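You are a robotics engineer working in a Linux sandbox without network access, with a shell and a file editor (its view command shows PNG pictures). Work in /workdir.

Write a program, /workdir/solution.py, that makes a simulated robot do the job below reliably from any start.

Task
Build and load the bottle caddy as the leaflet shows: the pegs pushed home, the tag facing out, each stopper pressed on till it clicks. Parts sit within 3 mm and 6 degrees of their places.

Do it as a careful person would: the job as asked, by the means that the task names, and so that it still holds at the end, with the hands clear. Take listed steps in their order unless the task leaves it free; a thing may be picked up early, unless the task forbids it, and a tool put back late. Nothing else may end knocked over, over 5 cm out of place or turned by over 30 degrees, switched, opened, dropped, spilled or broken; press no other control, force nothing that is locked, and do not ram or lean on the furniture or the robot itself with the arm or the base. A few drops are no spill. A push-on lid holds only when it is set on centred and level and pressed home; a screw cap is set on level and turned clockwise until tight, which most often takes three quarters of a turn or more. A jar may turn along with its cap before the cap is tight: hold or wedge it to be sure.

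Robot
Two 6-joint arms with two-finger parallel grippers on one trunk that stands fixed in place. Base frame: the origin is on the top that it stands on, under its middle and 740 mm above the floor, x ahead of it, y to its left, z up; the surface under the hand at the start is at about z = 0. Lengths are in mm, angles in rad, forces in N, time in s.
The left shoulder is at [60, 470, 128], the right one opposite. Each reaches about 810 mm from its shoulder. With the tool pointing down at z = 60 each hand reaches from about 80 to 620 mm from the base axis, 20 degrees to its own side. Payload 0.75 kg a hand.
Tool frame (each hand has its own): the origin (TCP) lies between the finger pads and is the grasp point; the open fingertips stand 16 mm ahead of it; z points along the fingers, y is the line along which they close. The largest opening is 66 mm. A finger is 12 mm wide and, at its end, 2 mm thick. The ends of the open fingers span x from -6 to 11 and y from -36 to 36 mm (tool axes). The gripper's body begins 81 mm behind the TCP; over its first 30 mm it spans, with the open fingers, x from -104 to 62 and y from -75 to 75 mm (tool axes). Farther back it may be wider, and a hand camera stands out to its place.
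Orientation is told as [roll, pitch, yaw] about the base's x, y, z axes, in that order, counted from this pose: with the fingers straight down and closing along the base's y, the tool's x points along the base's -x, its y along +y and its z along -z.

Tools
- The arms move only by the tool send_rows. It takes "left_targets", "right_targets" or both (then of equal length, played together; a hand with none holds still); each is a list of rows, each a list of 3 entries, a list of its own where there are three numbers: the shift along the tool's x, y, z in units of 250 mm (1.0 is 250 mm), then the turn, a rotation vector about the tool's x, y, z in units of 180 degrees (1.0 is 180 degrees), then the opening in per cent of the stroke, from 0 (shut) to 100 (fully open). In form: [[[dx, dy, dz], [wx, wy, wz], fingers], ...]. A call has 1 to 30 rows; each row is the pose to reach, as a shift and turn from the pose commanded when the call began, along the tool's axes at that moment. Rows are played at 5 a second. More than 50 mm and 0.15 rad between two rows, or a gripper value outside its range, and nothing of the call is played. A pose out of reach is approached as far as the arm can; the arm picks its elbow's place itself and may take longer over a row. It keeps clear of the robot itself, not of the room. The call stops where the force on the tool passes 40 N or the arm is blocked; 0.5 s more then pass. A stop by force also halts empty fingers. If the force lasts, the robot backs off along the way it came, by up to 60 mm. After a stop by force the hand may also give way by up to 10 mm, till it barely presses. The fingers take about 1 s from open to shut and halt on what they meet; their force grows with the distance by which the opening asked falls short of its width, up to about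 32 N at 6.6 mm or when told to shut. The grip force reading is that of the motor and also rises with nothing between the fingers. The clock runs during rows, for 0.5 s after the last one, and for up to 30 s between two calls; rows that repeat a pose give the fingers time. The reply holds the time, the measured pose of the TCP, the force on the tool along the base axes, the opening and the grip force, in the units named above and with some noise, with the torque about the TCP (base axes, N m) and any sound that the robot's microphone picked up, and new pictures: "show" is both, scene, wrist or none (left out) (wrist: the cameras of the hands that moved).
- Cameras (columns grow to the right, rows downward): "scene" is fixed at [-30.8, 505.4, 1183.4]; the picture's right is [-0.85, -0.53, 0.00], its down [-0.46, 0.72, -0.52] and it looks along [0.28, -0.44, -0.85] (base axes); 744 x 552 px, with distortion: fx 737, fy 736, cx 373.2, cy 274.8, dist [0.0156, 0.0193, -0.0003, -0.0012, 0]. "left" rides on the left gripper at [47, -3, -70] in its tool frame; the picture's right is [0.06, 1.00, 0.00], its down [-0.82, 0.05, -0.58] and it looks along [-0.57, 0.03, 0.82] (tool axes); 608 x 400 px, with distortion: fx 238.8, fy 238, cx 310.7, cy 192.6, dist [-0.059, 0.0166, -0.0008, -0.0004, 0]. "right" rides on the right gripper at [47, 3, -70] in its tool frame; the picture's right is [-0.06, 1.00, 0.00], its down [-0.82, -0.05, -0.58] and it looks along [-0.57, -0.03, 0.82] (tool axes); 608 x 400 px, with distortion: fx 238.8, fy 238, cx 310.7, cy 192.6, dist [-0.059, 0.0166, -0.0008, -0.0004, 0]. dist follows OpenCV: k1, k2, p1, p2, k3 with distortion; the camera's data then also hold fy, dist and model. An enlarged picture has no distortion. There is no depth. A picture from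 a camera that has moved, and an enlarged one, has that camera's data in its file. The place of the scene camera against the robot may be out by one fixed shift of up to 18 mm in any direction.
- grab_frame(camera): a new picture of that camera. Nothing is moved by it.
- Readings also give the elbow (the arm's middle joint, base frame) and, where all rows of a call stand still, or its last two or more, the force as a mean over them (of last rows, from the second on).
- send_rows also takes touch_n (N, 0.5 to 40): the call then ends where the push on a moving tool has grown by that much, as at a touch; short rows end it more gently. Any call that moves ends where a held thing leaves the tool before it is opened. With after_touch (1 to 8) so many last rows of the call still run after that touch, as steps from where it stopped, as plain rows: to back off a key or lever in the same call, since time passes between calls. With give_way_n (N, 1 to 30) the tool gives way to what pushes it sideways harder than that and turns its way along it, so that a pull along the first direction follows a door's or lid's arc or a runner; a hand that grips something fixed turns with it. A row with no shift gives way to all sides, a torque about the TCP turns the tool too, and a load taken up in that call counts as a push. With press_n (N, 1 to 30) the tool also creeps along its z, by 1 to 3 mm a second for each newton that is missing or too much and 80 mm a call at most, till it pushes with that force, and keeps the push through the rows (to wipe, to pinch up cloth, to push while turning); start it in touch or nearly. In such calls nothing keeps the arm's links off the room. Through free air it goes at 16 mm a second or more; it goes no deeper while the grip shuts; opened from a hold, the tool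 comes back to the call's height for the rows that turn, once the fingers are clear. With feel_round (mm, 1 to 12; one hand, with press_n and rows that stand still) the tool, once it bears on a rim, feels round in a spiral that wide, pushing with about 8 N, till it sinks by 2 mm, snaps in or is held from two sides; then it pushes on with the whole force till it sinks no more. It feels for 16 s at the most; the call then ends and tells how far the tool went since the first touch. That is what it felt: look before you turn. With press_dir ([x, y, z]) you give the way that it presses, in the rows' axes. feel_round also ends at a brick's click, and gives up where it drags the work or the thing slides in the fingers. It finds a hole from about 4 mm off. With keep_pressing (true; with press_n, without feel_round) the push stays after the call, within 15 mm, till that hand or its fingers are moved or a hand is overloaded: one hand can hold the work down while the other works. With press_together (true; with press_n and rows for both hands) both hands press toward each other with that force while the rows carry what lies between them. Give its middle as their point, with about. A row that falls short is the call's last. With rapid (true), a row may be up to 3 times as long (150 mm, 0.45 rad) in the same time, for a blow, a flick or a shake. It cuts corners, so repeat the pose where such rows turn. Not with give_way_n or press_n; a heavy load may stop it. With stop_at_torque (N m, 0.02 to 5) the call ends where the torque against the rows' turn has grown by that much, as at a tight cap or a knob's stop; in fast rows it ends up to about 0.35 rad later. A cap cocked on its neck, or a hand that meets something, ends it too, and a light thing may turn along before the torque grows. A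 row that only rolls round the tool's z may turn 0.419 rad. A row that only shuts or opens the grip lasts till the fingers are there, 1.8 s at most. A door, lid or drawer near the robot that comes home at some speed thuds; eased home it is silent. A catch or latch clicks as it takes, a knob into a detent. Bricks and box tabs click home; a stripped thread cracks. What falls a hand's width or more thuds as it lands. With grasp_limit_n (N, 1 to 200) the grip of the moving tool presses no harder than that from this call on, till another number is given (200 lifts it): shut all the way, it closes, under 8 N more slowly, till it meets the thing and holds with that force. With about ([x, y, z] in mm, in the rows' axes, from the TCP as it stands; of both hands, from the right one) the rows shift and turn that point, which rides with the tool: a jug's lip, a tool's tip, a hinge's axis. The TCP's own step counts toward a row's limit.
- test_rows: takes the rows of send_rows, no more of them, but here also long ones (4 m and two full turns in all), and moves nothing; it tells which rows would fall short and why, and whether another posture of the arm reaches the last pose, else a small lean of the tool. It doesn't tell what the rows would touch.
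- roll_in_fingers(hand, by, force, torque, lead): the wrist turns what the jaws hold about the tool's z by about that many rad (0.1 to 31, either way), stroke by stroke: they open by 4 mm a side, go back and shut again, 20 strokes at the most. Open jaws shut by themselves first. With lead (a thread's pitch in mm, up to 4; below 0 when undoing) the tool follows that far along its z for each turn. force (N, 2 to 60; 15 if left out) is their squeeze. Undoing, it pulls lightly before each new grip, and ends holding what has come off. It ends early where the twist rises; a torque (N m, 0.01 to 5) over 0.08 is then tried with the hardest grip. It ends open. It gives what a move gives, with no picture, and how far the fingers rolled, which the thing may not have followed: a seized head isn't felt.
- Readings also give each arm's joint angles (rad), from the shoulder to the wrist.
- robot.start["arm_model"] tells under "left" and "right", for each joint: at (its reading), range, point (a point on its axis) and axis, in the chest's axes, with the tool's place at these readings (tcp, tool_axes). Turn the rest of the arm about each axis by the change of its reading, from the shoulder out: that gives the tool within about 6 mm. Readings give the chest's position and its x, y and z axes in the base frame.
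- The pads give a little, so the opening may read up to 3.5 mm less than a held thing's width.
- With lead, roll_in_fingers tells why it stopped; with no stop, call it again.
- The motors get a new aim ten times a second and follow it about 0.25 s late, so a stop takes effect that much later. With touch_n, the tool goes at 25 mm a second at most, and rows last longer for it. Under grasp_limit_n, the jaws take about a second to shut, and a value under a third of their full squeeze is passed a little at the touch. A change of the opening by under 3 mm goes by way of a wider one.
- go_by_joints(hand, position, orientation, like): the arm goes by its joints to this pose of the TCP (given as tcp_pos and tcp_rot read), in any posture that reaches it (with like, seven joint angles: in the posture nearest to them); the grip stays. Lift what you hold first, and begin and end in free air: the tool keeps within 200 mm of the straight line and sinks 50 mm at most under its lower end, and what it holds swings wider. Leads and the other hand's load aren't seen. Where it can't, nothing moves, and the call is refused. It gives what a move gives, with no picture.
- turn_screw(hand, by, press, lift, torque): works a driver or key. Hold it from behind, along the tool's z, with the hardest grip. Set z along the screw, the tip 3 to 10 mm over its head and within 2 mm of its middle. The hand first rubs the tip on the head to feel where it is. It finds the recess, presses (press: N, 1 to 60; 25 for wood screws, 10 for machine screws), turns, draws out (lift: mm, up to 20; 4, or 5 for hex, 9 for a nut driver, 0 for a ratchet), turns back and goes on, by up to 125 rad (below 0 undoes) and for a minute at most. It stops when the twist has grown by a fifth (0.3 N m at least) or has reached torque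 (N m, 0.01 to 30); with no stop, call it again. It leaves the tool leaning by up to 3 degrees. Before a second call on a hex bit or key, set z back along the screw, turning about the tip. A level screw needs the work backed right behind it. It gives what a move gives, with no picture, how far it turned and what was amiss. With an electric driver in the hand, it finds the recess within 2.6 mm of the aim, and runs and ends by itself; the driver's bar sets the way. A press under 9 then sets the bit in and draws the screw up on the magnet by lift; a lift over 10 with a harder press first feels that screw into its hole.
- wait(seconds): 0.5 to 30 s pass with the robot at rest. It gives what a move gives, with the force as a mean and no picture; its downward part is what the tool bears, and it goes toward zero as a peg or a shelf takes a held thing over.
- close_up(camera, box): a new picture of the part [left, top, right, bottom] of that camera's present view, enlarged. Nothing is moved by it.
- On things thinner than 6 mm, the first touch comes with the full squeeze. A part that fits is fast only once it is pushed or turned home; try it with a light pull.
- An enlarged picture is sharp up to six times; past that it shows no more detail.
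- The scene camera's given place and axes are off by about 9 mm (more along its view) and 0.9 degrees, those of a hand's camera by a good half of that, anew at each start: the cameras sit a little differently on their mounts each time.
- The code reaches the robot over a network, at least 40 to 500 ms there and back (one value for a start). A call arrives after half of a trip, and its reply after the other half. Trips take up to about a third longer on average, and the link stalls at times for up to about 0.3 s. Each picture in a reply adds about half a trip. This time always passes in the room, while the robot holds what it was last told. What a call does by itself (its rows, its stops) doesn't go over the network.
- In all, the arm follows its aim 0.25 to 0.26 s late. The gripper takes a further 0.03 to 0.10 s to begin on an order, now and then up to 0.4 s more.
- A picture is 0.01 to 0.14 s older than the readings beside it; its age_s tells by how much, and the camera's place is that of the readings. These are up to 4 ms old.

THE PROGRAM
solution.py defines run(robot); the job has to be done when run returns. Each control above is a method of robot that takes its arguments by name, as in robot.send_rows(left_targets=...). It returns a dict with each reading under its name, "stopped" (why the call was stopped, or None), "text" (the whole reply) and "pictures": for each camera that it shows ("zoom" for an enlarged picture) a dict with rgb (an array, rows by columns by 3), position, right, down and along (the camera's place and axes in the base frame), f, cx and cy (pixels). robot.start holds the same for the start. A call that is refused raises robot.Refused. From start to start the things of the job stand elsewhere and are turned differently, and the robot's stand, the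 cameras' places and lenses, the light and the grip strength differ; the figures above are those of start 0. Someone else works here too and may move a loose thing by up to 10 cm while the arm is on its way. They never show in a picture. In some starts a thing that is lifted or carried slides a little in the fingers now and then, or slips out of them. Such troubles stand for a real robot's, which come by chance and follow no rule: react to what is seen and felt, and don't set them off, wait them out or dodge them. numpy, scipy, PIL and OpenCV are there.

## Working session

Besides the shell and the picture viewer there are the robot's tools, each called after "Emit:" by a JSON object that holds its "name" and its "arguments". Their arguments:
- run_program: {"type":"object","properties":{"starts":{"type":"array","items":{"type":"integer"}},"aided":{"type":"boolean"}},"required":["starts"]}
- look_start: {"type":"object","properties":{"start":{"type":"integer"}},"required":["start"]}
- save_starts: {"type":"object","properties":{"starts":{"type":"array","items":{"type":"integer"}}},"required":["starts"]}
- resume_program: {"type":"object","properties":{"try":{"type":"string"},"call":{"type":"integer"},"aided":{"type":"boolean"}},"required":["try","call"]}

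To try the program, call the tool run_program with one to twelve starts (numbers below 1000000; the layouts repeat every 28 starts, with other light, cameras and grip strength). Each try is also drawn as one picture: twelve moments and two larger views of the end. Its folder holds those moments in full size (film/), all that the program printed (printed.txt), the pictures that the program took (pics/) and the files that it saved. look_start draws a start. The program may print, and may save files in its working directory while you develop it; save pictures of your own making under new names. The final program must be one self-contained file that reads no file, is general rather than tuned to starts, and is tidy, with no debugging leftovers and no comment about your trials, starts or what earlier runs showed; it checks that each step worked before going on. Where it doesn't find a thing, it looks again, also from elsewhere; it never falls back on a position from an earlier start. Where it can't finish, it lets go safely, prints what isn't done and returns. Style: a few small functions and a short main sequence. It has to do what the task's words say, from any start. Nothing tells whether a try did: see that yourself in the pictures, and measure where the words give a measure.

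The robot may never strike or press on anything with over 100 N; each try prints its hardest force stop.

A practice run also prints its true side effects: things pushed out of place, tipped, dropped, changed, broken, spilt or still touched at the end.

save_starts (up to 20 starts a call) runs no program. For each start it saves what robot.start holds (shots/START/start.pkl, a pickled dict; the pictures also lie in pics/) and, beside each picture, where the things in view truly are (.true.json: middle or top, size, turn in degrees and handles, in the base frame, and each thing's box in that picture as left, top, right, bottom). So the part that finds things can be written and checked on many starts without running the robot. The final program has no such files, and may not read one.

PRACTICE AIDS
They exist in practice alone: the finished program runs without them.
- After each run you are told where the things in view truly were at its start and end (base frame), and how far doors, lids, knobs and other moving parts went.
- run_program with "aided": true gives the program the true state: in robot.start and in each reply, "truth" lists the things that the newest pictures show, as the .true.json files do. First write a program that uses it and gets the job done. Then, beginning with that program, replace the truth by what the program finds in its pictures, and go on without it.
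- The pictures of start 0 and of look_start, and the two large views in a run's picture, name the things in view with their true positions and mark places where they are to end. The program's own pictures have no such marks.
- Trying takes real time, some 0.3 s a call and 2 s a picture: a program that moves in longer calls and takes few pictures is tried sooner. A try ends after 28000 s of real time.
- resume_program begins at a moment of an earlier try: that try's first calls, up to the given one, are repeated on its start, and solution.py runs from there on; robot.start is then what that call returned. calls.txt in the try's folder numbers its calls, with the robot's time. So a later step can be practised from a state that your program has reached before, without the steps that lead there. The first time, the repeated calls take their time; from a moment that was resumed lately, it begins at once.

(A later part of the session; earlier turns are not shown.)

```bash
cd /workdir && cat src/f_arm.py src/e_world.py src/g_look.py
```

```text
# ---------------------------------------------------------------- an arm and its camera

FINGER_OUTLINE = np.array([(17.9, 23.9, -33.7), (8.1, 1.5, 16), (8.1, -0.1, 15.9), (-2, -0.1, 16), (-20.1, 4.95, -34)])
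FINGER_HULLS = [[(8.5, -0.5, 16.5), (8.5, 2, 16.5), (-2.5, -0.5, 16.5), (-27, 5, -50), (-27, 30, -50),
                 (22, 4, -45), (21, 30, -45)],
                [(x, y, z) for x, z in ((24, -40), (30, -44), (33, -52), (30, -68), (-27, -50), (-20, -70))
                 for y in (4, 31)]]
SLACK = np.array([3.5, 12, 4, 2.5, 2.5, 2.5]) / 1000
STIFFNESS = np.array([70, 280, 320, 90, 140, 30]) * 1000
STRIDE = np.array([34, 34, 26, 16, 16, 9])
PAD = shift(3, 0, 11)
DROOP = np.array([0, -15, -11, 0, 0, 0]) / 1000


def finger_points(points, width, side):
    return np.add(points, (0, width / 2, 0)) * (1, side, 1)


class Linkage(Frame):
    """The tool as seen from the shoulder; its errors are those of the joints' readings."""

    def __init__(self, parent):
        super().__init__(np.eye(4), parent)
        self.joints, self.offsets = np.zeros(6), np.zeros(6)

    def effects(self):
        return adjoint(self.parent.pose) @ joint_effects(self.joints + self.offsets, np.zeros(3))

    def correct(self, error):
        self.offsets = self.offsets + error
        self.local = chain(self.joints + self.offsets)[6]

    def spread(self, doubt, axes=None):
        return np.diag(doubt) * DEG


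class Arm(Frame):
    """One arm; its pose is that of the tool."""

    def __init__(self, robot, side, world):
        self.robot, self.side, self.world, self.partner = robot, side, world, None
        self.shoulder = shift(60, 470 if side == "left" else -470, 128)
        self.base = world.loosen(Frame(self.shoulder), (1, 1, 1.5, 0.25, 0.25, 0))
        super().__init__(np.eye(4), world.loosen(Linkage(self.base), (1, 0.5, 0.4, 2.2, 1.8, 2.2)))
        self.note(robot.start)
        self.aim, self.sense, self.sag = self.joints, np.zeros(6), np.zeros(6)
        self.opening, self.touching, self.anchored = STROKE, False, False
        self.lens = View(robot.start["pictures"][side])
        self.mount = inverse(self.read) @ self.lens.told
        self.camera = world.loosen(Frame(self.mount, self), (5, 4, 7, 0.5, 0.5, 0.5), self.pose @ self.mount)

    @property
    def joints(self):
        return self.parent.joints

    @property
    def load(self):
        return next((thing for thing in self.world.things if thing.parent is self), None)

    @property
    def halted(self):
        return bool(self.reply["stopped"]) or "out of reach" in self.reply["text"]

    def note(self, reply):
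        read = shift(*reply[self.side + "_tcp_pos"])
        read[:3, :3] = Rotation.from_euler("xyz", reply[self.side + "_tcp_rot"]).as_matrix() @ DOWN[:3, :3]
        self.reply, self.width = reply, reply[self.side + "_gripper_width"]
        self.note_pose(read)

    def note_pose(self, read):
        """Take a new reading; what was learnt of the arm's error at the old posture fades."""
        joints = posture(inverse(self.shoulder) @ read)
        keep = np.exp(-norm(joints - self.joints))
        self.read, self.parent.joints = read, joints
        self.parent.correct(0)
        self.local = from_twist(keep * to_twist(self.local))
        self.world.loosen(self, np.repeat([0.6, 0.22], 3) * np.sqrt(1 - keep ** 2), keep=keep)

    def call(self, control, **arguments):
        reply = control(**arguments)
        self.note(reply)
        self.partner.note(reply)
        self.world.heard += re.findall(r"\b(snap|pop)\b", reply["text"])
        return reply

    def view(self, picture):
        view = View(picture, self.camera).recalled()
        for hull, side in itertools.product(FINGER_HULLS, (1, -1)):
            corners = view.project(apply(self.pose, finger_points(hull, self.width, side)))
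            cv2.fillConvexPoly(view.free, cv2.convexHull(np.clip(corners, -3e4, 3e4).astype(np.int32)), 0)
        self.partner.mask(view)
        return view

    def mask(self, view):
        """Mark what this arm hides in another camera's view."""
        centres, radii = self.balls(self.joints)
        centres = centres - view.pose[:3, 3]
        rows, columns = view.free.shape
        rays = unit(view.rays(np.dstack(np.meshgrid(np.arange(2, columns, 4), np.arange(2, rows, 4)))))
        hidden = (rays @ centres.T > np.sqrt(abs((centres ** 2).sum(1) - (1.1 * radii + 3) ** 2))).any(2)
        view.free *= cv2.resize(1 - hidden.astype(np.uint8), (columns, rows), interpolation=cv2.INTER_NEAREST)

    def zoom(self, points, margin):
        """An enlarged view of the points with so many mm around them."""
        local = apply(inverse(self.camera.pose), points)
        flat = local[:, :2] / np.maximum(local[:, 2:], 20)
        pixels = self.lens.centre + self.lens.f * flat / (1 + 0.045 * (flat ** 2).sum(1, keepdims=True))
        size = np.array(self.lens.free.shape[::-1])
        low, high = np.clip([pixels.min(0), pixels.max(0)], 0, size)
        half = size / 2 * np.clip(((high - low + 2 * margin * self.lens.f / local[:, 2].mean()) / size).max(), 0.17, 1)
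        middle = np.clip((low + high) / 2, half, size - half)
        box = np.round(np.r_[middle - half, middle + half]).astype(int).tolist()
        return self.view(self.robot.close_up(camera=self.side, box=box)["pictures"]["zoom"])

    def finger_edges(self, view, fingers, others):
        line = np.concatenate([np.linspace(a, b, int(norm(b - a)) + 2, endpoint=False)
                               for a, b in zip(FINGER_OUTLINE, FINGER_OUTLINE[1:])])
        parts = []
        for side in (1, -1):
            points = apply(fingers.pose, finger_points(line, self.width, side))
            pixels = view.project(points)
            parts.append((points[:-1], pixels[:-1], unit(np.diff(pixels, axis=0)) @ [[0, side], [-side, 0]]))
        points, pixels, normals = (np.concatenate(column) for column in zip(*parts))
        keep = view.shows(pixels)
        return points[keep], pixels[keep], normals[keep], np.tile([0.4, 0, 0], (keep.sum(), 1))

    def find_fingers(self, pictures):
        """Learn how the camera sits on the hand from the dark outline that all these pictures share."""
        grey = np.percentile([picture["rgb"].max(2) for picture in pictures], 60, axis=0)
        view = self.view({**pictures[-1], "rgb": np.dstack([grey] * 3)})
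        fingers = Thing("fingers", None, np.eye(4), self)
        view.free[3:-3, 3:-3] = 1
        match = self.world.match(view, fingers, edges=self.finger_edges)
        if match.share > 0.6:
            self.world.learn(view, fingers, match)

    def postures(self, tools):
        return posture(inverse(self.base.pose) @ tools @ inverse(self.local)) - self.parent.offsets

    def balls(self, joints, opening=None, load=None):
        """Centres and radii of the balls that cover the arm and its load, a (shape, grip) pair."""
        frames = [self.base.pose @ frame for frame in chain(joints + self.parent.offsets)]
        links = [(frames[6], hand_balls(self.width if opening is None else opening)),
                 (frames[2], np.array([(0, 0, z, 38.0) for z in range(0, 280, 45)])),
                 (frames[1], np.array([(-z / 6, 0, z, 42.0) for z in range(170, 290, 55)]))]
        if load is not None:
            links.append((frames[6] @ load[1], shape_balls(load[0])))
        centres = [ball[:, :3] @ np.swapaxes(frame[..., :3, :3], -1, -2) + frame[..., None, :3, 3]
                   for frame, ball in links]
        return np.concatenate(centres, -2), np.concatenate([ball[:, 3] for _, ball in links])

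    def room(self, joints, opening=None, load=None, ignore=(), partner=True):
        """For each posture, the least gap between the arm and the things."""
        centres, radii = self.balls(joints, opening, load)
        gap = np.min([gaps(thing, centres) for thing in self.world.things
                      if thing.parent is not self and thing not in ignore], axis=0)
        if partner:
            theirs, sizes = self.partner.balls(self.partner.joints)
            gap = np.minimum(gap, (norm(centres[..., None, :] - theirs[12:], axis=-1) - sizes[12:]).min(-1) - 12)
        return (gap - radii).min(-1)

    def upright(self, path):
        """The path with the wrist bent so that the load doesn't tilt on the way, and how far it still swings out."""
        tools, load = chain(path)[6], self.load
        ups = (tools[:, :3, :3] @ unit(np.linspace(tools[0, 2, :3], tools[-1, 2, :3], len(path)))[..., None])[..., 0]
        wrists = tools @ shift(z=-HAND)
        tilts = unit(np.cross(ups, UP)) * np.arccos(np.clip(ups[:, 2:], -1, 1))
        wrists[:, :3, :3] = Rotation.from_rotvec(tilts).as_matrix() @ wrists[:, :3, :3]
        level = np.clip(posture(wrists @ shift(z=HAND)), np.minimum(LOWEST, path), np.maximum(HIGHEST, path))
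        lever = norm(apply(load.local, load.shape.bounds.mean(0)) - PAD[:3, 3])
        if lever < 40 or abs(np.diff(level, axis=0)).max() > 0.3:
            level = path
        return level, lever * norm((chain(level)[6] - wrists)[:, 2, :3], axis=1).max()

    def route(self, goal):
        """A path of postures to the goal that keeps clear of everything."""
        load = self.load and (self.load.shape, self.load.local)
        opening = max(self.width, self.opening)
        start_room, goal_room = self.room(np.array([self.joints, goal]), opening, load)

        def rated(vias):
            stops, swing = [self.joints, *vias, goal], 0
            path = np.concatenate([np.linspace(a, b, int(norm((b - a) * STRIDE)) + 2) for a, b in zip(stops, stops[1:])])
            if load:
                path, swing = self.upright(path)
                stops = path[::-2][::-1]
            wanted = np.minimum(start_room + 3 * norm((path - path[0]) * STRIDE, axis=1),
                                goal_room + 3 * norm((path - goal) * STRIDE, axis=1))
            lack = np.maximum(np.minimum(35, wanted - 3) - self.room(path, opening, load), 0)
            return lack.max() + lack.mean() + max(0, swing - 12) / 3, vias, [*stops[1:-1], goal]

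        best = rated([])
        for attempt in range(300):
            if best[0] < 1 + attempt / 50:
                break
            if attempt < 30 or attempt % 4 == 0 or not len(best[1]):
                vias = [self.raised(end, min(attempt / 20, 1.5)) for end in (self.joints, goal)]
                vias = vias if attempt % 3 else [np.mean(vias, axis=0)]
            else:
                change = CHANCE.normal(size=np.shape(best[1])) * CHANCE.uniform(0, 2.5, (len(best[1]), 1)) / STRIDE
                vias = np.clip(best[1] + change, LOWEST, HIGHEST)
            best = cheapest([best, rated(vias)])
        if best[0] > 22:
            raise Trouble(f"the {self.side} arm finds no free way")
        return best[2]

    @staticmethod
    def raised(joints, boldness):
        tool = chain(joints)[6]
        lifted = shift(z=max(0, CHANCE.uniform(70, 250 + 60 * boldness) - tool[2, 3])) @ tool
        for inward in np.arange(0, 0.7, 0.05):
            via = posture(shift(*-inward * tool[:2, 3]) @ lifted)
            if joint_room(via) > 0 and abs(via[5] - joints[5]) < 2:
                break
        return np.clip(via + boldness * CHANCE.normal(size=6) * 0.2, LOWEST, HIGHEST)

    def anchor(self):
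        """Make the robot's commanded pose equal to the aim that is kept here, as it is not after a halt."""
        tool = shift(z=9) @ self.read
        with suppress(self.robot.Refused):
            self.call(self.robot.go_by_joints, hand=self.side, position=tool[:3, 3].tolist(),
                      orientation=Rotation.from_matrix((tool @ DOWN)[:3, :3]).as_euler("xyz").tolist(),
                      like=list(self.reply[self.side + "_joint angles"]))
            self.aim, self.sense, self.anchored = posture(inverse(self.shoulder) @ tool), np.zeros(6), not self.halted

    def give_up_aim(self):
        self.aim, self.sense, self.anchored = self.joints, np.zeros(6), False

    def row(self, origin, aim):
        """Take on a new aim; the row that leads there in a call that began at the origin."""
        self.sense, self.aim = np.clip(self.sense + (aim - self.aim) / SLACK, -1, 1), aim
        twist = to_twist(inverse(chain(origin)[6]) @ chain(aim)[6])
        return [(twist[:3] / 250).tolist(), (twist[3:] / np.pi).tolist(), 100 * self.opening / STROKE]

    def play(self, stops, pace=1.0, rest=0, **options):
        """Send the aim through the postures; returns the reply."""
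        path, before = [], self.joints
        for a, b in zip([self.aim] + list(stops), stops):
            poses = chain(np.linspace(a, b, 9))[6]
            steps = np.array([to_twist(inverse(p) @ q) for p, q in zip(poses, poses[1:])])
            size = 8 * max(norm(steps[:, :3], axis=1).max() / 48, norm(steps[:, 3:], axis=1).max() / 0.145)
            path += list(np.linspace(a, b, int(size / pace) + 2)[1:])
        path += path[-1:] * rest
        while path:
            origin, rows = self.aim, []
            while path and len(rows) < 30 and (not rows or norm(rows[-1][1]) < 0.9):
                rows.append(self.row(origin, path.pop(0)))
            reply = self.call(self.robot.send_rows, **{self.side + "_targets": rows}, **options)
            if self.halted:
                self.give_up_aim()
                return reply
        if not self.touching:
            trust = min(1, 0.4 + 10 * norm(self.joints - before))
            self.sag = self.sag + trust * (self.aim - self.joints - SLACK * self.sense - self.sag)
        return reply

    def travel(self, tool, pace=1.0):
        """Go to a tool pose by a free way, and come to rest."""
        goal = self.postures(tool)
        if joint_room(goal) < -0.15:
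            raise Trouble(f"the {self.side} arm can't reach there")
        if not self.anchored:
            self.anchor()
        reply = self.play([stop + DROOP for stop in self.route(goal)], pace, rest=1)
        if abs(self.joints - goal).max() > 0.15:
            raise Trouble(f"the {self.side} arm was held up on its way: {reply['stopped']}")

    def glide(self, tool, speed=80, **options):
        """Go to a tool pose in a straight line, at so many mm a second."""
        twist = to_twist(inverse(self.pose) @ tool)
        count = int(5 * max(norm(twist[:3]), 200 * norm(twist[3:])) / speed) + 1
        return self.follow([self.pose @ from_twist(twist * (k + 1) / count) for k in range(count)], **options)

    def follow(self, tools, **options):
        """Go through tool poses, five a second, making up for the joints' sag and slack."""
        line = self.postures(np.array([self.pose] + tools))
        if joint_room(line[1:]).min() < min(-0.12, joint_room(line[0])) or abs(np.diff(line, axis=0)).max() > 1:
            raise Trouble(f"the {self.side} arm can't reach there")
        sense, stops = self.sense, []
        for before, joints in zip(line, line[1:]):
            sense = np.clip(sense + (joints - before) / 0.003, -1, 1)
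            stops.append(joints + self.sag + SLACK * sense)
        return self.play(stops, **options)

    @contextmanager
    def in_touch(self):
        """Keep the allowance for sag as it is, so that what the hand meets isn't taken for sag."""
        self.touching = True
        try:
            yield
        finally:
            self.touching = False

    def onward(self, tool, way, step, blocked=0.0):
        """The aim a step on along way and nearer to the line through a tool pose; a blocked step adds 3 N instead."""
        miss = (0.5 - 0.3 * blocked) * self.miss(tool, PAD[:3, 3])
        miss[:3] += way * (step * (1 - blocked) - miss[:3] @ way)
        effects = joint_effects(self.joints, apply(self.parent.local, PAD[:3, 3]))
        return self.aim + np.linalg.solve(effects, miss) + 3 * blocked * way @ effects[:3] / STIFFNESS

    def miss(self, tool, point):
        """The shift of a point, given in the tool's axes, and the turn that are left to reach a tool pose."""
        return np.r_[apply(tool, point) - apply(self.pose, point), to_twist(tool @ inverse(self.pose))[3:]]

    def settle(self, tool, allowed, axes=None, point=(0, 0, 0), tries=6):
        """Nudge the arm till the point is within so many mm and degrees along the axes; the shoulder is spared."""
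        axes = (tool if axes is None else axes)[:3, :3]
        scale = np.kron(np.eye(2), axes.T) / (allowed * np.repeat([1, DEG], 3))[:, None]
        for attempt in range(tries + 1):
            miss = scale @ self.miss(tool, point)
            if abs(miss).max() < 1 or attempt == tries:
                return abs(miss).max()
            effects = scale @ joint_effects(self.joints + self.parent.offsets, apply(self.parent.local, point))
            step = np.linalg.solve(effects.T @ effects + np.diag([15, 120, 20, 40, 40, 15]) ** 2, effects.T @ miss)
            sense = np.clip(self.sense + step / 0.002, -1, 1)
            self.play([self.aim + 0.8 * step + SLACK * (sense - self.sense)])

    def open(self, width, **options):
        self.opening = float(np.clip(width, 0, STROKE))
        return self.play([self.aim], **options)


# ---------------------------------------------------------------- what is believed to be where

ADRIFT = (100, 100, 0.2, 0.1, 0.1, 40)
RATTLED = (1.5, 0.7, 0.3, 2, 0.5, 0.7)
NUDGED = (4, 4, 0, 0, 0, 3)
SHOVED = (15, 15, 0, 0, 0, 10)


class World:
    """A Kalman filter over the poses of the things and the errors of arms and cameras."""

    def __init__(self):
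        self.frames, self.cover, self.heard = [], np.zeros((0, 0)), []
        self.room, self.overhead = Thing("room", ROOM, shift(640)), None
        self.things = [self.room, Thing("post", POST, np.eye(4)), Thing("pole", POLE, shift(z=60) @ turn(y=-18 * DEG)),
                       Thing("foot", FOOT, shift(60, 470)), Thing("foot", FOOT, shift(60, -470))]

    def all(self, *shapes):
        return [thing for thing in self.things if thing.shape in shapes]

    def family(self, thing):
        return [thing] + [other for other in self.things if other.parent is thing]

    def slots(self, frame):
        if frame not in self.frames:
            self.frames.append(frame)
            self.cover = np.pad(self.cover, (0, 6))
        return slice(6 * self.frames.index(frame), 6 * self.frames.index(frame) + 6)

    def loosen(self, frame, doubt, axes=None, keep=1.0):
        """Keep a share of the frame's error and add a new doubt to it."""
        slots, spread = self.slots(frame), frame.spread(doubt, axes)
        self.cover[slots] *= keep
        self.cover[:, slots] *= keep
        self.cover[slots, slots] += spread @ spread.T
        return frame

    def place(self, thing, local, doubt, parent=None, axes=None):
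        """Begin afresh with a thing's pose."""
        thing.local, thing.parent = local, parent
        if thing not in self.things:
            self.things.append(thing)
        return self.loosen(thing, doubt, axes, keep=0)

    def sway(self, frame):
        """How the frame moves with each of the errors."""
        sway = np.zeros((6, len(self.cover))) if frame.parent is None else self.sway(frame.parent)
        if frame in self.frames:
            sway[:, self.slots(frame)] += frame.effects()
        return sway

    def seen_sway(self, view, thing):
        return adjoint(inverse(thing.pose)) @ (self.sway(thing) - self.sway(view.camera))

    def match(self, view, thing, doubt=0, axes=None, **options):
        sway, extra = self.seen_sway(view, thing), thing.spread(doubt, axes)
        scale = np.repeat([1, 50], 3)
        sizes, ways = np.linalg.eigh((2 * sway @ self.cover @ sway.T + extra @ extra.T) * np.outer(scale, scale))
        return Match(view, thing, self.things, ways * np.sqrt(sizes + 1e-3) / scale[:, None], **options)

    def learn(self, view, thing, match):
        """Correct all poses by what a match shows."""
        sway = self.seen_sway(view, thing)
        gain = self.cover @ sway.T @ np.linalg.inv(np.eye(6) + match.weight @ sway @ self.cover @ sway.T)
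        errors = gain @ (match.weight @ to_twist(inverse(thing.pose) @ match.found.pose) + match.pull)
        self.cover -= gain @ match.weight @ sway @ self.cover
        self.cover = (self.cover + self.cover.T) / 2
        for frame, error in zip(self.frames, errors.reshape(-1, 6)):
            frame.correct(error)
        view.pose = view.camera.pose

    def observe(self, view, thing, *doubts, axes=None):
        """Learn from a view of a thing that may have moved by one of the doubts; tells whether it was seen."""
        best = 0.52, None, None
        for doubt in doubts or [0]:
            match = self.match(view, thing, doubt, axes)
            merit = (match.count >= 14) * match.share - 0.08 * max(0, match.surprise - 3)
            if merit > best[0] + 0.08:
                best = merit, match, doubt
            if merit > 0.86:
                break
        if best[1]:
            self.learn(view, self.loosen(thing, best[2], axes), best[1])
        return best[1] is not None


# ---------------------------------------------------------------- choosing where to look from and how to grip

SIGHT_LINE = shift(47, 0, -70) @ turn(y=-10 * DEG)
HOVER = 70.0


def aiming(eye, spot, roll):
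    """The tool pose that shows a spot in the part of the picture which the fingers leave free."""
    along = unit(np.subtract(spot, eye))
    lean = turn(*unit(np.cross(-UP, along)) * np.arccos(-along[2]))
    return shift(*eye) @ lean @ turn(z=roll) @ DOWN @ inverse(SIGHT_LINE)


def park(arm):
    home = arm.shoulder @ shift(230, 0, 200) @ DOWN
    if norm((home - arm.pose)[:3, 3]) > 50:
        arm.travel(home)


def strain(arm, tools, opening=None, ignore=(), partner=False, least=2.0):
    """How awkward each tool pose is; without end if it is out of reach or too near to something."""
    joints = arm.postures(tools)
    spare = joint_room(joints)
    cost = np.full(spare.shape, np.inf)
    if (spare > 0).any():
        room = arm.room(joints[spare > 0], opening, ignore=ignore, partner=partner) - least
        cost[spare > 0] = np.where(room > 0, np.exp(-abs(room) / 6) + np.exp(-spare[spare > 0] / 0.2), np.inf)
    return cost


def view_from_aside(arm, points, wanted=None, distance=300, steepness=0.25):
    """Bring the camera to where it sees the points freely, if possible along one of the wanted directions."""
    spot = np.mean(points, axis=0)
    ways = unit(CHANCE.normal(size=(900, 3)))
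    ways = ways[ways[:, 2] > steepness]
    eyes = spot + ways * distance * CHANCE.uniform(0.85, 1.3, (len(ways), 1))
    rolls = np.arctan2(-ways[:, 1], -ways[:, 0]) + CHANCE.normal(size=len(ways)) * ways[:, 2] ** 4 * 2
    tools = np.array([aiming(eye, spot, roll) for eye, roll in zip(eyes, rolls)])
    cost = strain(arm, tools, partner=True, least=25) + 0.15 * norm(arm.postures(tools) - arm.joints, axis=1)
    if wanted is not None:
        cost += 6 * (1 - (ways @ np.transpose(wanted)).max(1))
    centres, radii = arm.partner.balls(arm.partner.joints)
    best = np.argsort(cost)[:30]
    for k in best:
        rays = points - eyes[k]
        nearest = eyes[k] + np.clip((centres - eyes[k]) @ rays.T / (rays ** 2).sum(1), 0, 1)[..., None] * rays
        hidden = (norm(nearest - centres[:, None], axis=2) < radii[:, None] + 3).any(0)
        for thing in arm.world.things:
            if gaps(thing, points).min() > 3:
                hidden |= thing.shape.cast(apply(inverse(thing.pose), eyes[k]), rays @ thing.pose[:3, :3])[0] < 1
        cost[k] += 8 * hidden.mean()
    if not np.isfinite(cost.min()):
        raise Trouble(f"the {arm.side} camera can't get a view")
    arm.travel(tools[best[np.argmin(cost[best])]])
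    if arm.opening < STROKE and not arm.load:
        arm.open(STROKE)


def survey(arm):
    """Pictures of the arm's half of the table from high above."""
    side, pictures = np.sign(arm.shoulder[1, 3]), []
    for eye, spot, roll in (((300, 470, 410), (300, 500), -90), ((320, 330, 410), (320, 320), -90),
                            ((280, 230, 420), (280, 150), -90), ((280, 130, 410), (290, 0), -90),
                            ((170, 150, 410), (140, 150), 0), ((200, 260, 430), (320, 170), 0),
                            ((290, 130, 420), (500, 190), 10)):
        tool = aiming(np.multiply(eye, (1, side, 1)), (spot[0], side * spot[1], 0), side * roll * DEG)
        pictures.append(arm.play([arm.postures(tool)], rest=2, show="wrist")["pictures"][arm.side])
    park(arm)
    return pictures
```

```bash
cd /workdir && cat src/c_vision.py src/d_kinematics.py; cat dev/m_common.py dev/m_all.py; cat brief.sh
```

```text
# ---------------------------------------------------------------- fitting shapes to pictures

def tint(rgb):
    """Colour measures in which shading counts for little."""
    return np.log(rgb + 12.0) @ np.array([[0.12, 0.12, 0.12], [0.7, 0, -0.7], [0.5, -1.0, 0.5]]).T


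class View:
    """An undistorted picture, the camera's pose and the part that the fingers leave free."""

    def __init__(self, picture, camera=None):
        self.rgb = np.ascontiguousarray(picture["rgb"], np.uint8)
        self.f, self.centre = picture["f"], np.array([picture["cx"], picture["cy"]], float)
        if picture.get("dist") is not None:
            lens, plain = (np.array([[self.f, 0, self.centre[0]], [0, fy, self.centre[1]], [0, 0, 1]])
                           for fy in (picture["fy"], self.f))
            maps = cv2.initUndistortRectifyMap(lens, np.array(picture["dist"], float), None, plain,
                                               self.rgb.shape[1::-1], cv2.CV_32FC1)
            self.rgb = cv2.remap(self.rgb, *maps, cv2.INTER_CUBIC, borderMode=cv2.BORDER_REPLICATE)
        self.told = shift(*picture["position"])
        axes = np.array([picture["right"], picture["down"], picture["along"]], float)
        self.told[:3, :3] = Rotation.from_matrix(axes.T).as_matrix()
        self.camera, self.pose = camera, self.told
        self.soft = cv2.GaussianBlur(self.rgb.astype(np.float32), (0, 0), 0.7)
        self.free = np.zeros(self.rgb.shape[:2], np.uint8)
        self.free[3:-3, 3:-3] = 1
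        self.votes = None

    def recalled(self):
        """Put the camera, in thought, where it was for this view."""
        arm = self.camera.parent
        if arm is not None:
            arm.note_pose(self.told @ inverse(arm.mount))
        self.pose = self.camera.pose
        return self

    def project(self, points):
        local = apply(inverse(self.pose), points)
        return self.centre + self.f * local[..., :2] / np.maximum(local[..., 2:], 1e-3)

    def rays(self, pixels):
        flat = (np.asarray(pixels, float) - self.centre) / self.f
        return np.concatenate([flat, np.ones_like(flat[..., :1])], -1) @ self.pose[:3, :3].T

    def at_height(self, pixels, z):
        rays = self.rays(pixels)
        return self.pose[:3, 3] + rays * (z - self.pose[2, 3]) / np.minimum(rays[..., 2:], -1e-6)

    def shows(self, pixels):
        column, row = np.clip(pixels, 0, np.array(self.free.shape[::-1]) - 1).astype(int).T
        return self.free[row, column].T > 0

    def sample(self, pixels):
        return cv2.remap(self.soft, pixels.astype(np.float32), None, cv2.INTER_LINEAR, borderMode=cv2.BORDER_REPLICATE)

    def cast(self, pixels, things):
        """Depth and colour that the given things would show at these pixels."""
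        return cast_things(things, self.pose[:3, 3], self.rays(pixels))


def visible_edges(view, thing, others):
    """The thing's edge points in view: places, pixels, normals and the change of tint across each."""
    local, along = thing.shape.edges(apply(inverse(thing.pose), view.pose[:3, 3]))
    points, sharp = apply(thing.pose, local), np.arange(len(local)) < thing.shape.sharp
    pixels = view.project(points)
    depth = apply(inverse(view.pose), points)[:, 2]
    tangent = view.project(apply(thing.pose, local + along)) - pixels
    keep = np.flatnonzero(view.shows(pixels) & (depth > 15) & (norm(tangent, axis=1) * depth > 0.25 * view.f))
    things = [thing] + [other for other in others if other is not thing]
    keep = keep[view.cast(pixels[keep], things)[0] > depth[keep] - 0.3]
    normals = unit(tangent[keep]) @ np.array([[0, 1], [-1, 0]])
    (far_a, colour_a), (far_b, colour_b) = (view.cast(pixels[keep] + side * normals, things) for side in (-0.5, 0.5))
    real = (colour_a != colour_b) | sharp[keep] | (np.maximum(far_a, far_b) > depth[keep] + 8)
    change = tint(COLOURS[colour_b]) - tint(COLOURS[colour_a])
    return points[keep][real], pixels[keep][real], normals[real], change[real]


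def edge_candidates(view, pixels, normals, change, reach):
    """Along each normal, the offsets of the picture's likeliest edges and how well each suits."""
    steps = np.arange(-reach - 2, reach + 3)
    spots = pixels[:, None] + steps[:, None] * normals[:, None]
    line = view.sample(spots)
    slope = norm(line[:, 2:] - line[:, :-2], axis=2)
    before, here, after = slope[:, :-2], slope[:, 1:-1], slope[:, 2:]
    offsets = steps[2:-2] + np.clip((after - before) / (2 * np.maximum(2 * here - before - after, 1e-6)), -0.5, 0.5)
    tints = tint(line)
    seen = tints[:, 4:] - tints[:, :-4]
    size = norm(change, axis=1)[:, None]
    agree = np.einsum("nsk,nk->ns", seen, unit(change))
    coloured = np.clip(agree / (0.5 * size + 1e-6), 0, 1) * np.clip(agree / (norm(seen, axis=2) + 1e-6), 0, 1) ** 2
    shaded = 0.5 * np.clip(abs(seen[..., 0]) / 0.05 - 0.25, 0, 1) / (1 + (norm(seen[..., 1:], axis=2) / 0.25) ** 4)
    plain = 0.25 * np.clip(norm(seen, axis=2) / 0.1 - 0.3, 0, 1) * (agree > -0.5 * norm(seen, axis=2))
    scores = np.max([coloured, plain, shaded * np.exp(-(size / 0.15) ** 2)], axis=0)
    scores *= (here >= before) * (here > after) * view.shows(spots[:, 2:-2])
    best = np.argsort(-scores, axis=1)[:, :4]
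    return np.take_along_axis(offsets, best, 1), np.take_along_axis(scores, best, 1)


def edge_slopes(view, points, normals, pose):
    """How far each edge pixel moves along its normal with a twist of the pose."""
    local = apply(inverse(view.pose), points)
    pull = np.c_[normals, -(normals * local[:, :2]).sum(1) / local[:, 2]] * view.f / local[:, 2:]
    pull = pull @ view.pose[:3, :3].T @ pose[:3, :3]
    return np.c_[pull, np.cross(apply(inverse(pose), points), pull)]


def best_twist(slopes, offsets, scores, so_far, reach):
    """The twist, in units of its doubt, that brings most edges onto a candidate; each edge's support and miss."""
    spread = np.sqrt((slopes ** 2).mean(0)) + 1e-9
    twists = np.random.default_rng(0).normal(size=(24 if reach > 6 else 1, 6)) * np.minimum(1, reach / 3 / spread)
    twists[0] = 0
    for blur in np.geomspace(max(reach / 3, 1), 0.7, 10):
        misses = offsets - (twists @ slopes.T)[..., None]
        likely = scores * np.exp(-0.5 * (misses / blur) ** 2)
        total = likely.sum(2) + 1e-9
        weight = total / (total + 0.15) / (2 * blur ** 2)
        normal = (slopes.T * weight[:, None]) @ slopes + np.eye(6)
        aims = (likely * offsets).sum(2) / total
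        merit = np.log(total + 0.15).sum(1) - 2 * ((twists + so_far) ** 2).sum(1)
        order = np.argsort(-merit)[:max(1, int(0.8 * len(twists)))]
        twists = np.linalg.solve(normal, ((weight * aims) @ slopes - so_far)[..., None])[order, :, 0]
    return twists[0], total[order[0]], aims[order[0]] - slopes @ twists[0]


class Match:
    """Where a view shows a thing that lies within a spread of twists; share is how much of its outline was found."""

    def __init__(self, view, thing, others, spread, edges=visible_edges):
        self.share, self.count, self.surprise = 0.0, 0, 0.0
        self.found = Thing(thing.name, thing.shape, thing.pose)
        others = [other for other in others if other is not thing]
        so_far, reach = np.zeros(6), None
        for last in (False, False, False, True):
            points, pixels, normals, change = edges(view, self.found, others)
            if change.any(1).sum() < 8:
                return
            slopes = edge_slopes(view, points, normals, self.found.pose)
            reach = reach or int(np.clip(2.5 * norm(slopes @ spread) / len(slopes) ** 0.5 + 2, 4, 60))
            offsets, scores = edge_candidates(view, pixels, normals, change, reach)
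            twist, support, misses = best_twist(slopes @ spread, offsets, scores, so_far, reach)
            so_far += twist
            self.found.correct(spread @ twist)
            if last or reach <= 3:
                break
            reach = max(3, reach // 4)
        self.share, self.count = float((support[change.any(1)] > 0.12).mean()), int(change.any(1).sum())
        self.surprise = norm(so_far)
        noise = 0.3 ** 2 + (0.15 * norm(slopes[:, :3], axis=1)) ** 2
        weights, glare = support / (support + 0.15) / noise / max(4, len(slopes) / 24), np.sign(change[:, 0])
        slopes_net = slopes - np.outer(glare, (weights * glare) @ slopes / (weights @ glare ** 2 + 0.6 / noise.mean()))
        weight, pull = (slopes_net.T * weights) @ slopes, (slopes_net.T * weights) @ misses
        depth = np.r_[0.006 * (points.mean(0) - view.pose[:3, 3]) @ self.found.pose[:3, :3], 0, 0, 0]
        discount = np.eye(6) - np.outer(weight @ depth, depth) / (1 + depth @ weight @ depth)
        self.weight, self.pull = discount @ weight, discount @ pull


# ---------------------------------------------------------------- the arms' geometry and free paths

UPPER_ARM, CRANK, FOREARM, HAND = np.hypot(300, 60), np.arctan2(60, 300), 300.0, 199.7
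LOWEST = np.array([-2.6, -1.3, 0.45, -2.6, 0.25, -2.95])
HIGHEST = np.array([2.6, 1.17, 2.9, 2.6, 2.13, 2.95])
STROKE = 66.0


def chain(joints):
    """The frames of the six joints and of the tool, seen from the shoulder, for one posture or many."""
    joints = np.asarray(joints, float)
    frame, frames = np.eye(4), []
    for k, (a, b, length, bend) in enumerate([(0, 1, 0, 0), (2, 0, UPPER_ARM, CRANK), (2, 0, FOREARM, -CRANK),
                                              (0, 1, 0, 0), (2, 0, 0, 0), (0, 1, HAND, 0)]):
        spin = np.tile(np.eye(4), joints.shape[:-1] + (1, 1))
        spin[..., a, a] = spin[..., b, b] = np.cos(joints[..., k] + bend)
        spin[..., b, a] = np.sin(joints[..., k] + bend)
        spin[..., a, b] = -spin[..., b, a]
        frames.append(frame @ spin)
        frame = frames[-1] @ shift(z=length)
    return frames + [frame]


def posture(tool):
    """Joint angles for one tool pose or many; a pose out of reach gives angles out of range."""
    wrist = tool[..., :3, 3] - HAND * tool[..., :3, 2]
    far = np.clip(norm(wrist, axis=-1), 20, UPPER_ARM + FOREARM - 1e-6)
    waist = np.arctan2(wrist[..., 1], wrist[..., 0])
    slope = np.arctan2(norm(wrist[..., :2], axis=-1), wrist[..., 2])
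    upper = slope - np.arccos((UPPER_ARM ** 2 + far ** 2 - FOREARM ** 2) / (2 * UPPER_ARM * far)) - CRANK
    lower = slope + np.arccos((FOREARM ** 2 + far ** 2 - UPPER_ARM ** 2) / (2 * FOREARM * far))
    joints = np.stack([waist, upper, lower - upper] + [0 * waist] * 3, -1)
    rest = np.swapaxes(chain(joints)[2], -1, -2)[..., :3, :3] @ tool[..., :3, :3]
    joints[..., 3] = np.arctan2(rest[..., 1, 2], rest[..., 0, 2])
    joints[..., 4] = np.arccos(np.clip(rest[..., 2, 2], -1, 1))
    joints[..., 5] = np.arctan2(rest[..., 2, 1], -rest[..., 2, 0])
    return joints


def joint_effects(joints, point):
    """Columns of the shift of a point and the turn of the tool for a turn of each joint."""
    frames = chain(joints)
    axes = np.array([frame[:3, k] for frame, k in zip(frames, (2, 1, 1, 2, 1, 2))])
    return np.c_[np.cross(axes, point - np.array(frames)[:6, :3, 3]), axes].T


def joint_room(joints):
    return np.minimum(joints - LOWEST, HIGHEST - joints).min(-1)


def hand_balls(opening):
    """Balls (x, y, z, radius) that cover the fingers, rail, cameras and wrist."""
    finger = [(0, 1, 14, 2), (6, 1, 14, 2), (-1, 3, 7, 3.5), (6, 3, 7, 3.5), (-3, 5, -1, 5), (7, 5, -1, 5),
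              (-5, 8, -12, 7), (9, 8, -12, 7), (-8, 12, -26, 10), (11, 12, -26, 10),
              (-14, 18, -48, 16), (15, 18, -48, 16), (0, 20, -68, 20)]
    balls = [(x, side * (y + opening / 2), z, r) for x, y, z, r in finger for side in (1, -1)]
    balls += [(x, y, -93, 16) for x in (-18, 12) for y in (-62, -37, -12, 12, 37, 62)]
    balls += [(50, 0, -78, 17), (-86, 0, -117, 28), (-50, 0, -125, 24), (-10, 0, -120, 30),
              (0, 0, -155, 38), (0, 0, -200, 36)]
    return np.array(balls, float)


def shape_balls(shape):
    """Balls that roughly fill a shape that is carried."""
    balls = list(np.insert(shape.points[::len(shape.points) // 70 + 1], 3, 0.5, axis=1))
    if len(shape.profile):
        radii, heights = shape.profile[:, :2].T
        zs = np.linspace(heights[0] + radii[2], heights[-1] - radii[-2], 8)
        balls += [(0, 0, z, r) for z, r in zip(zs, np.interp(zs, heights, radii))]
        balls += [(0.8 * radii[2] * np.cos(a), 0.8 * radii[2] * np.sin(a), heights[0] + radii[2] / 5, radii[2] / 4)
                  for a in np.arange(10) * np.pi / 5]
    return np.array(balls)


def gaps(thing, points):
    """Distance from points to a thing."""
    local = apply(inverse(thing.pose), points)
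    shape = thing.shape
    outside = np.maximum(shape.bounds[0] - local, local - shape.bounds[1])
    gap = norm(np.maximum(outside, 0), axis=-1)
    near = gap < 80
    local = local[near]
    outside = np.maximum(shape.boxes[:, 0] - local[:, None], local[:, None] - shape.boxes[:, 1])
    parts = norm(np.maximum(outside, 0), axis=-1) + np.minimum(outside.max(-1), 0)
    if len(shape.profile):
        z = np.linspace(shape.profile[0, 1] + 0.3, shape.profile[-1, 1] - 0.3, 16)
        wide = norm(local[:, :2], axis=1)[:, None] - np.interp(z, shape.profile[:, 1], shape.profile[:, 0])
        parts = np.c_[parts, np.hypot(np.maximum(wide, 0), local[:, 2:] - z)]
    gap[near] = parts.min(1)
    return gap
MERIT=[0]
def _climb(s,*a,real=Sketch.climb):
    r=real(s,*a); MERIT[0]=r[1]; return r
Sketch.climb=_climb
def errors(w,TT):
    out=[]
    for t in w.things[5:]:
        C=[o for o in TT if o.shape is t.shape]
        if not C: continue
        o=min(C,key=lambda o:norm(o.middle-t.middle)); a=np.arccos(np.clip(o.pose[:3,2]@t.pose[:3,2],-1,1))/DEG if len(t.shape.profile) else norm(tw(inverse(o.pose)@t.pose)[3:])
        out.append((t.name,norm(o.middle-t.middle),a))
    return out
def spy_on(robot):
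    obs=World.observe; play=Arm.play; settle=Arm.settle; match=World.match; N=[0,None,False]; M=[]; K=set(robot.start)|{'truth'}
    def rel(w,t):
        if not(isinstance(t.parent,Arm) and hasattr(w,'seat')) or t.shape is CADDY or not w.all(CADDY): return ''
        D=inverse(w.all(CADDY)[0].pose@w.seat)@t.pose
        return 'rel %s'%tw(max(D@KINDS[t.shape].turns,key=np.trace)).round(1)
    def matched(w,v,t,*a,**k):
        m=match(w,v,t,*a,**k); M.append((m,tw(inverse(t.pose)@m.found.pose))); return m
    def observe(w,v,t,*a,**k):
        M.clear(); ok=obs(w,v,t,*a,**k); m,d=max(M,key=lambda x:x[0].share)
        if getattr(v,'quiet',0): return ok
        if N[1] is not v: N[0]+=1; N[1]=v; v.seen=[]
        v.seen.append(t); snap('%03d'%N[0],v,v.seen,w)
        say(f'o{N[0]} c{robot.n} {t.name[-7:]}',*[f'{x.share:.2f}' for x,_ in M],f'/{m.count} s{getattr(m,"surprise",0):.1f}',d.round(1),'' if ok else 'NOT SEEN',rel(w,t)); return ok
    def played(a,*x,**k):
        r=play(a,*x,**k)
        if set(r)-K: say('KEYS',{q:r[q] for q in set(r)-K}); K.update(r)
        extra=[l for l in r['text'].split('\n') if not l.startswith(('left_','right_','chest','time_s','left joints','right joints','picture','stops so'))]
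        if extra or a.touching and not N[2]: say(f'c{robot.n} F',np.round(r[a.side+'_wrist_force']),rel(a.world,a.load) if a.load else '',*['EXTRA '+e[:150] for e in extra]); pickle.dump((robot.n,a.side,a.aim,a.joints,a.sag,r.get(a.side+'_mean force')),open('touch.pkl','ab'))
        return r
    def settled(a,*x,**k):
        n=robot.n; N[2]=True; e=settle(a,*x,**k); N[2]=False; say(f'settle {e:.1f} in {robot.n-n}'); return e
    World.observe=observe; World.match=matched; Arm.play=played; Arm.settle=settled
    def told(name,show):
        f=globals()[name]
        def g(*a,**k): say(name.upper(),*show(*a)); return f(*a,**k)
        globals()[name]=g
    mt=move_together
    def moved(aims,rows):
        mt(aims,rows)
        for a in aims: say(f'c{robot.n} P',np.round(a.reply.get(a.side+'_mean force',[0,0,0])),rel(a.world,a.load) if a.load else apply(inverse(a.world.all(CADDY)[0].pose)@a.pose,(3,0,16)).round(1),a.world.heard or '','EXTRA '+str(a.reply['stopped']) if a.halted else '')
    globals()['move_together']=moved
    ms=measure
    def measured(a,st,c,**k):
        D=ms(a,st,c,**k); say('RESULT',st.part.name,tw(D).round(1),a[0].world.heard); return D
    globals()['measure']=measured
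    told('press_down',lambda *a:()); told('press_pegs',lambda *a:()); told('set_aside',lambda *a:()); told('look_for',lambda a,t:(t.name,t.middle.round(),'c%d'%robot.n))
    told('put_down',lambda a,p:(a.side,a.load.name,p[:3,3].round(),p[2,2]))
    told('take',lambda a,t,*r:(a.side,t.name,t.middle.round(),'c%d'%robot.n))
    told('shift_caddy',lambda c,a,g,wd,m:(a.side,g[:3,3].round(),(m/[1,1,DEG]).round()))
_run,_do,_stock,_survey,_ov,_print=run,do_step,take_stock,survey,overhead_view,print
def print(*a,**k):
    if not k: say('TROUBLE',*a)
    _print(*a,**k)
def run(robot):
    global do_step,take_stock,survey,overhead_view
    robot=Counted(robot); P=[]; N=[0]
    def resume():
        arms,parts=load('/workdir/runs/%s/step%d.ck'%RESUME,robot); w=arms[0].world; c,=w.all(CADDY); N[0]=RESUME[1]; spy_on(robot)
        for s,p in zip(BUILDING+LOADING+CLOSING,parts): s.part=p
        try:
            for st in [s for s in BUILDING+farthest_first(LOADING,arms[1],c)+farthest_first(CLOSING,arms[1],c) if not s.part][:globals().get('STEPS',99)]: do_step(arms,st,c)
        except (Trouble,Lost) as e: print('Stopped',e)
        retire(arms)
    def survey(a): P.append(_survey(a)); return P[-1]
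    def overhead_view(arms):
        v=_ov(arms)
        if P: pickle.dump(({**robot.start,'parked':1,'pictures':{**robot.start['pictures'],**robot.last['pictures']}},*P,[]),open('survey.pkl','wb')); P.clear()
        return v
    def take_stock(arms):
        real=find
        def f(w,v,fam): ok=real(w,v,fam); say('found' if ok else 'LOOK not found',fam[0].name,fam[0].middle.round(),'%.2f'%MERIT[0],len(v)); return ok
        globals()['find']=f; _stock(arms); pickle.dump([(t.name,t.pose,t.middle) for t in arms[0].world.things],open('stock.pkl','wb')); spy_on(robot)
        if globals().get('ONLY_STOCK'): raise Lost('only stock')
    def do_step(arms,st,c):
        say('==',N[0],st.name,robot.n,'cpu %.0f'%time.process_time()); arms[0].world.seat=st.seat; save(f'step{N[0]}',robot,(arms,[s.part for s in BUILDING+LOADING+CLOSING])); N[0]+=1
        _do(arms,st,c)
    resume() if robot.start['time_s']>5 else _run(robot); say('== end',robot.n,'cpu %.0f'%time.process_time())
#!/bin/bash
for d in "$@"; do echo "## $d"; grep -E "^(==|RESULT|TROUBLE|SHIFT|PUT|MOVED|PRESS|LOOK)|NOT SEEN|EXTRA" $d/log.txt | sed 's/rel \[.*\] *EXTRA/EXTRA/' | cut -c1-130 | awk '{k=$0; gsub(/[-0-9. ]/,"",k); if(k!=p)print; p=k}'; done
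```

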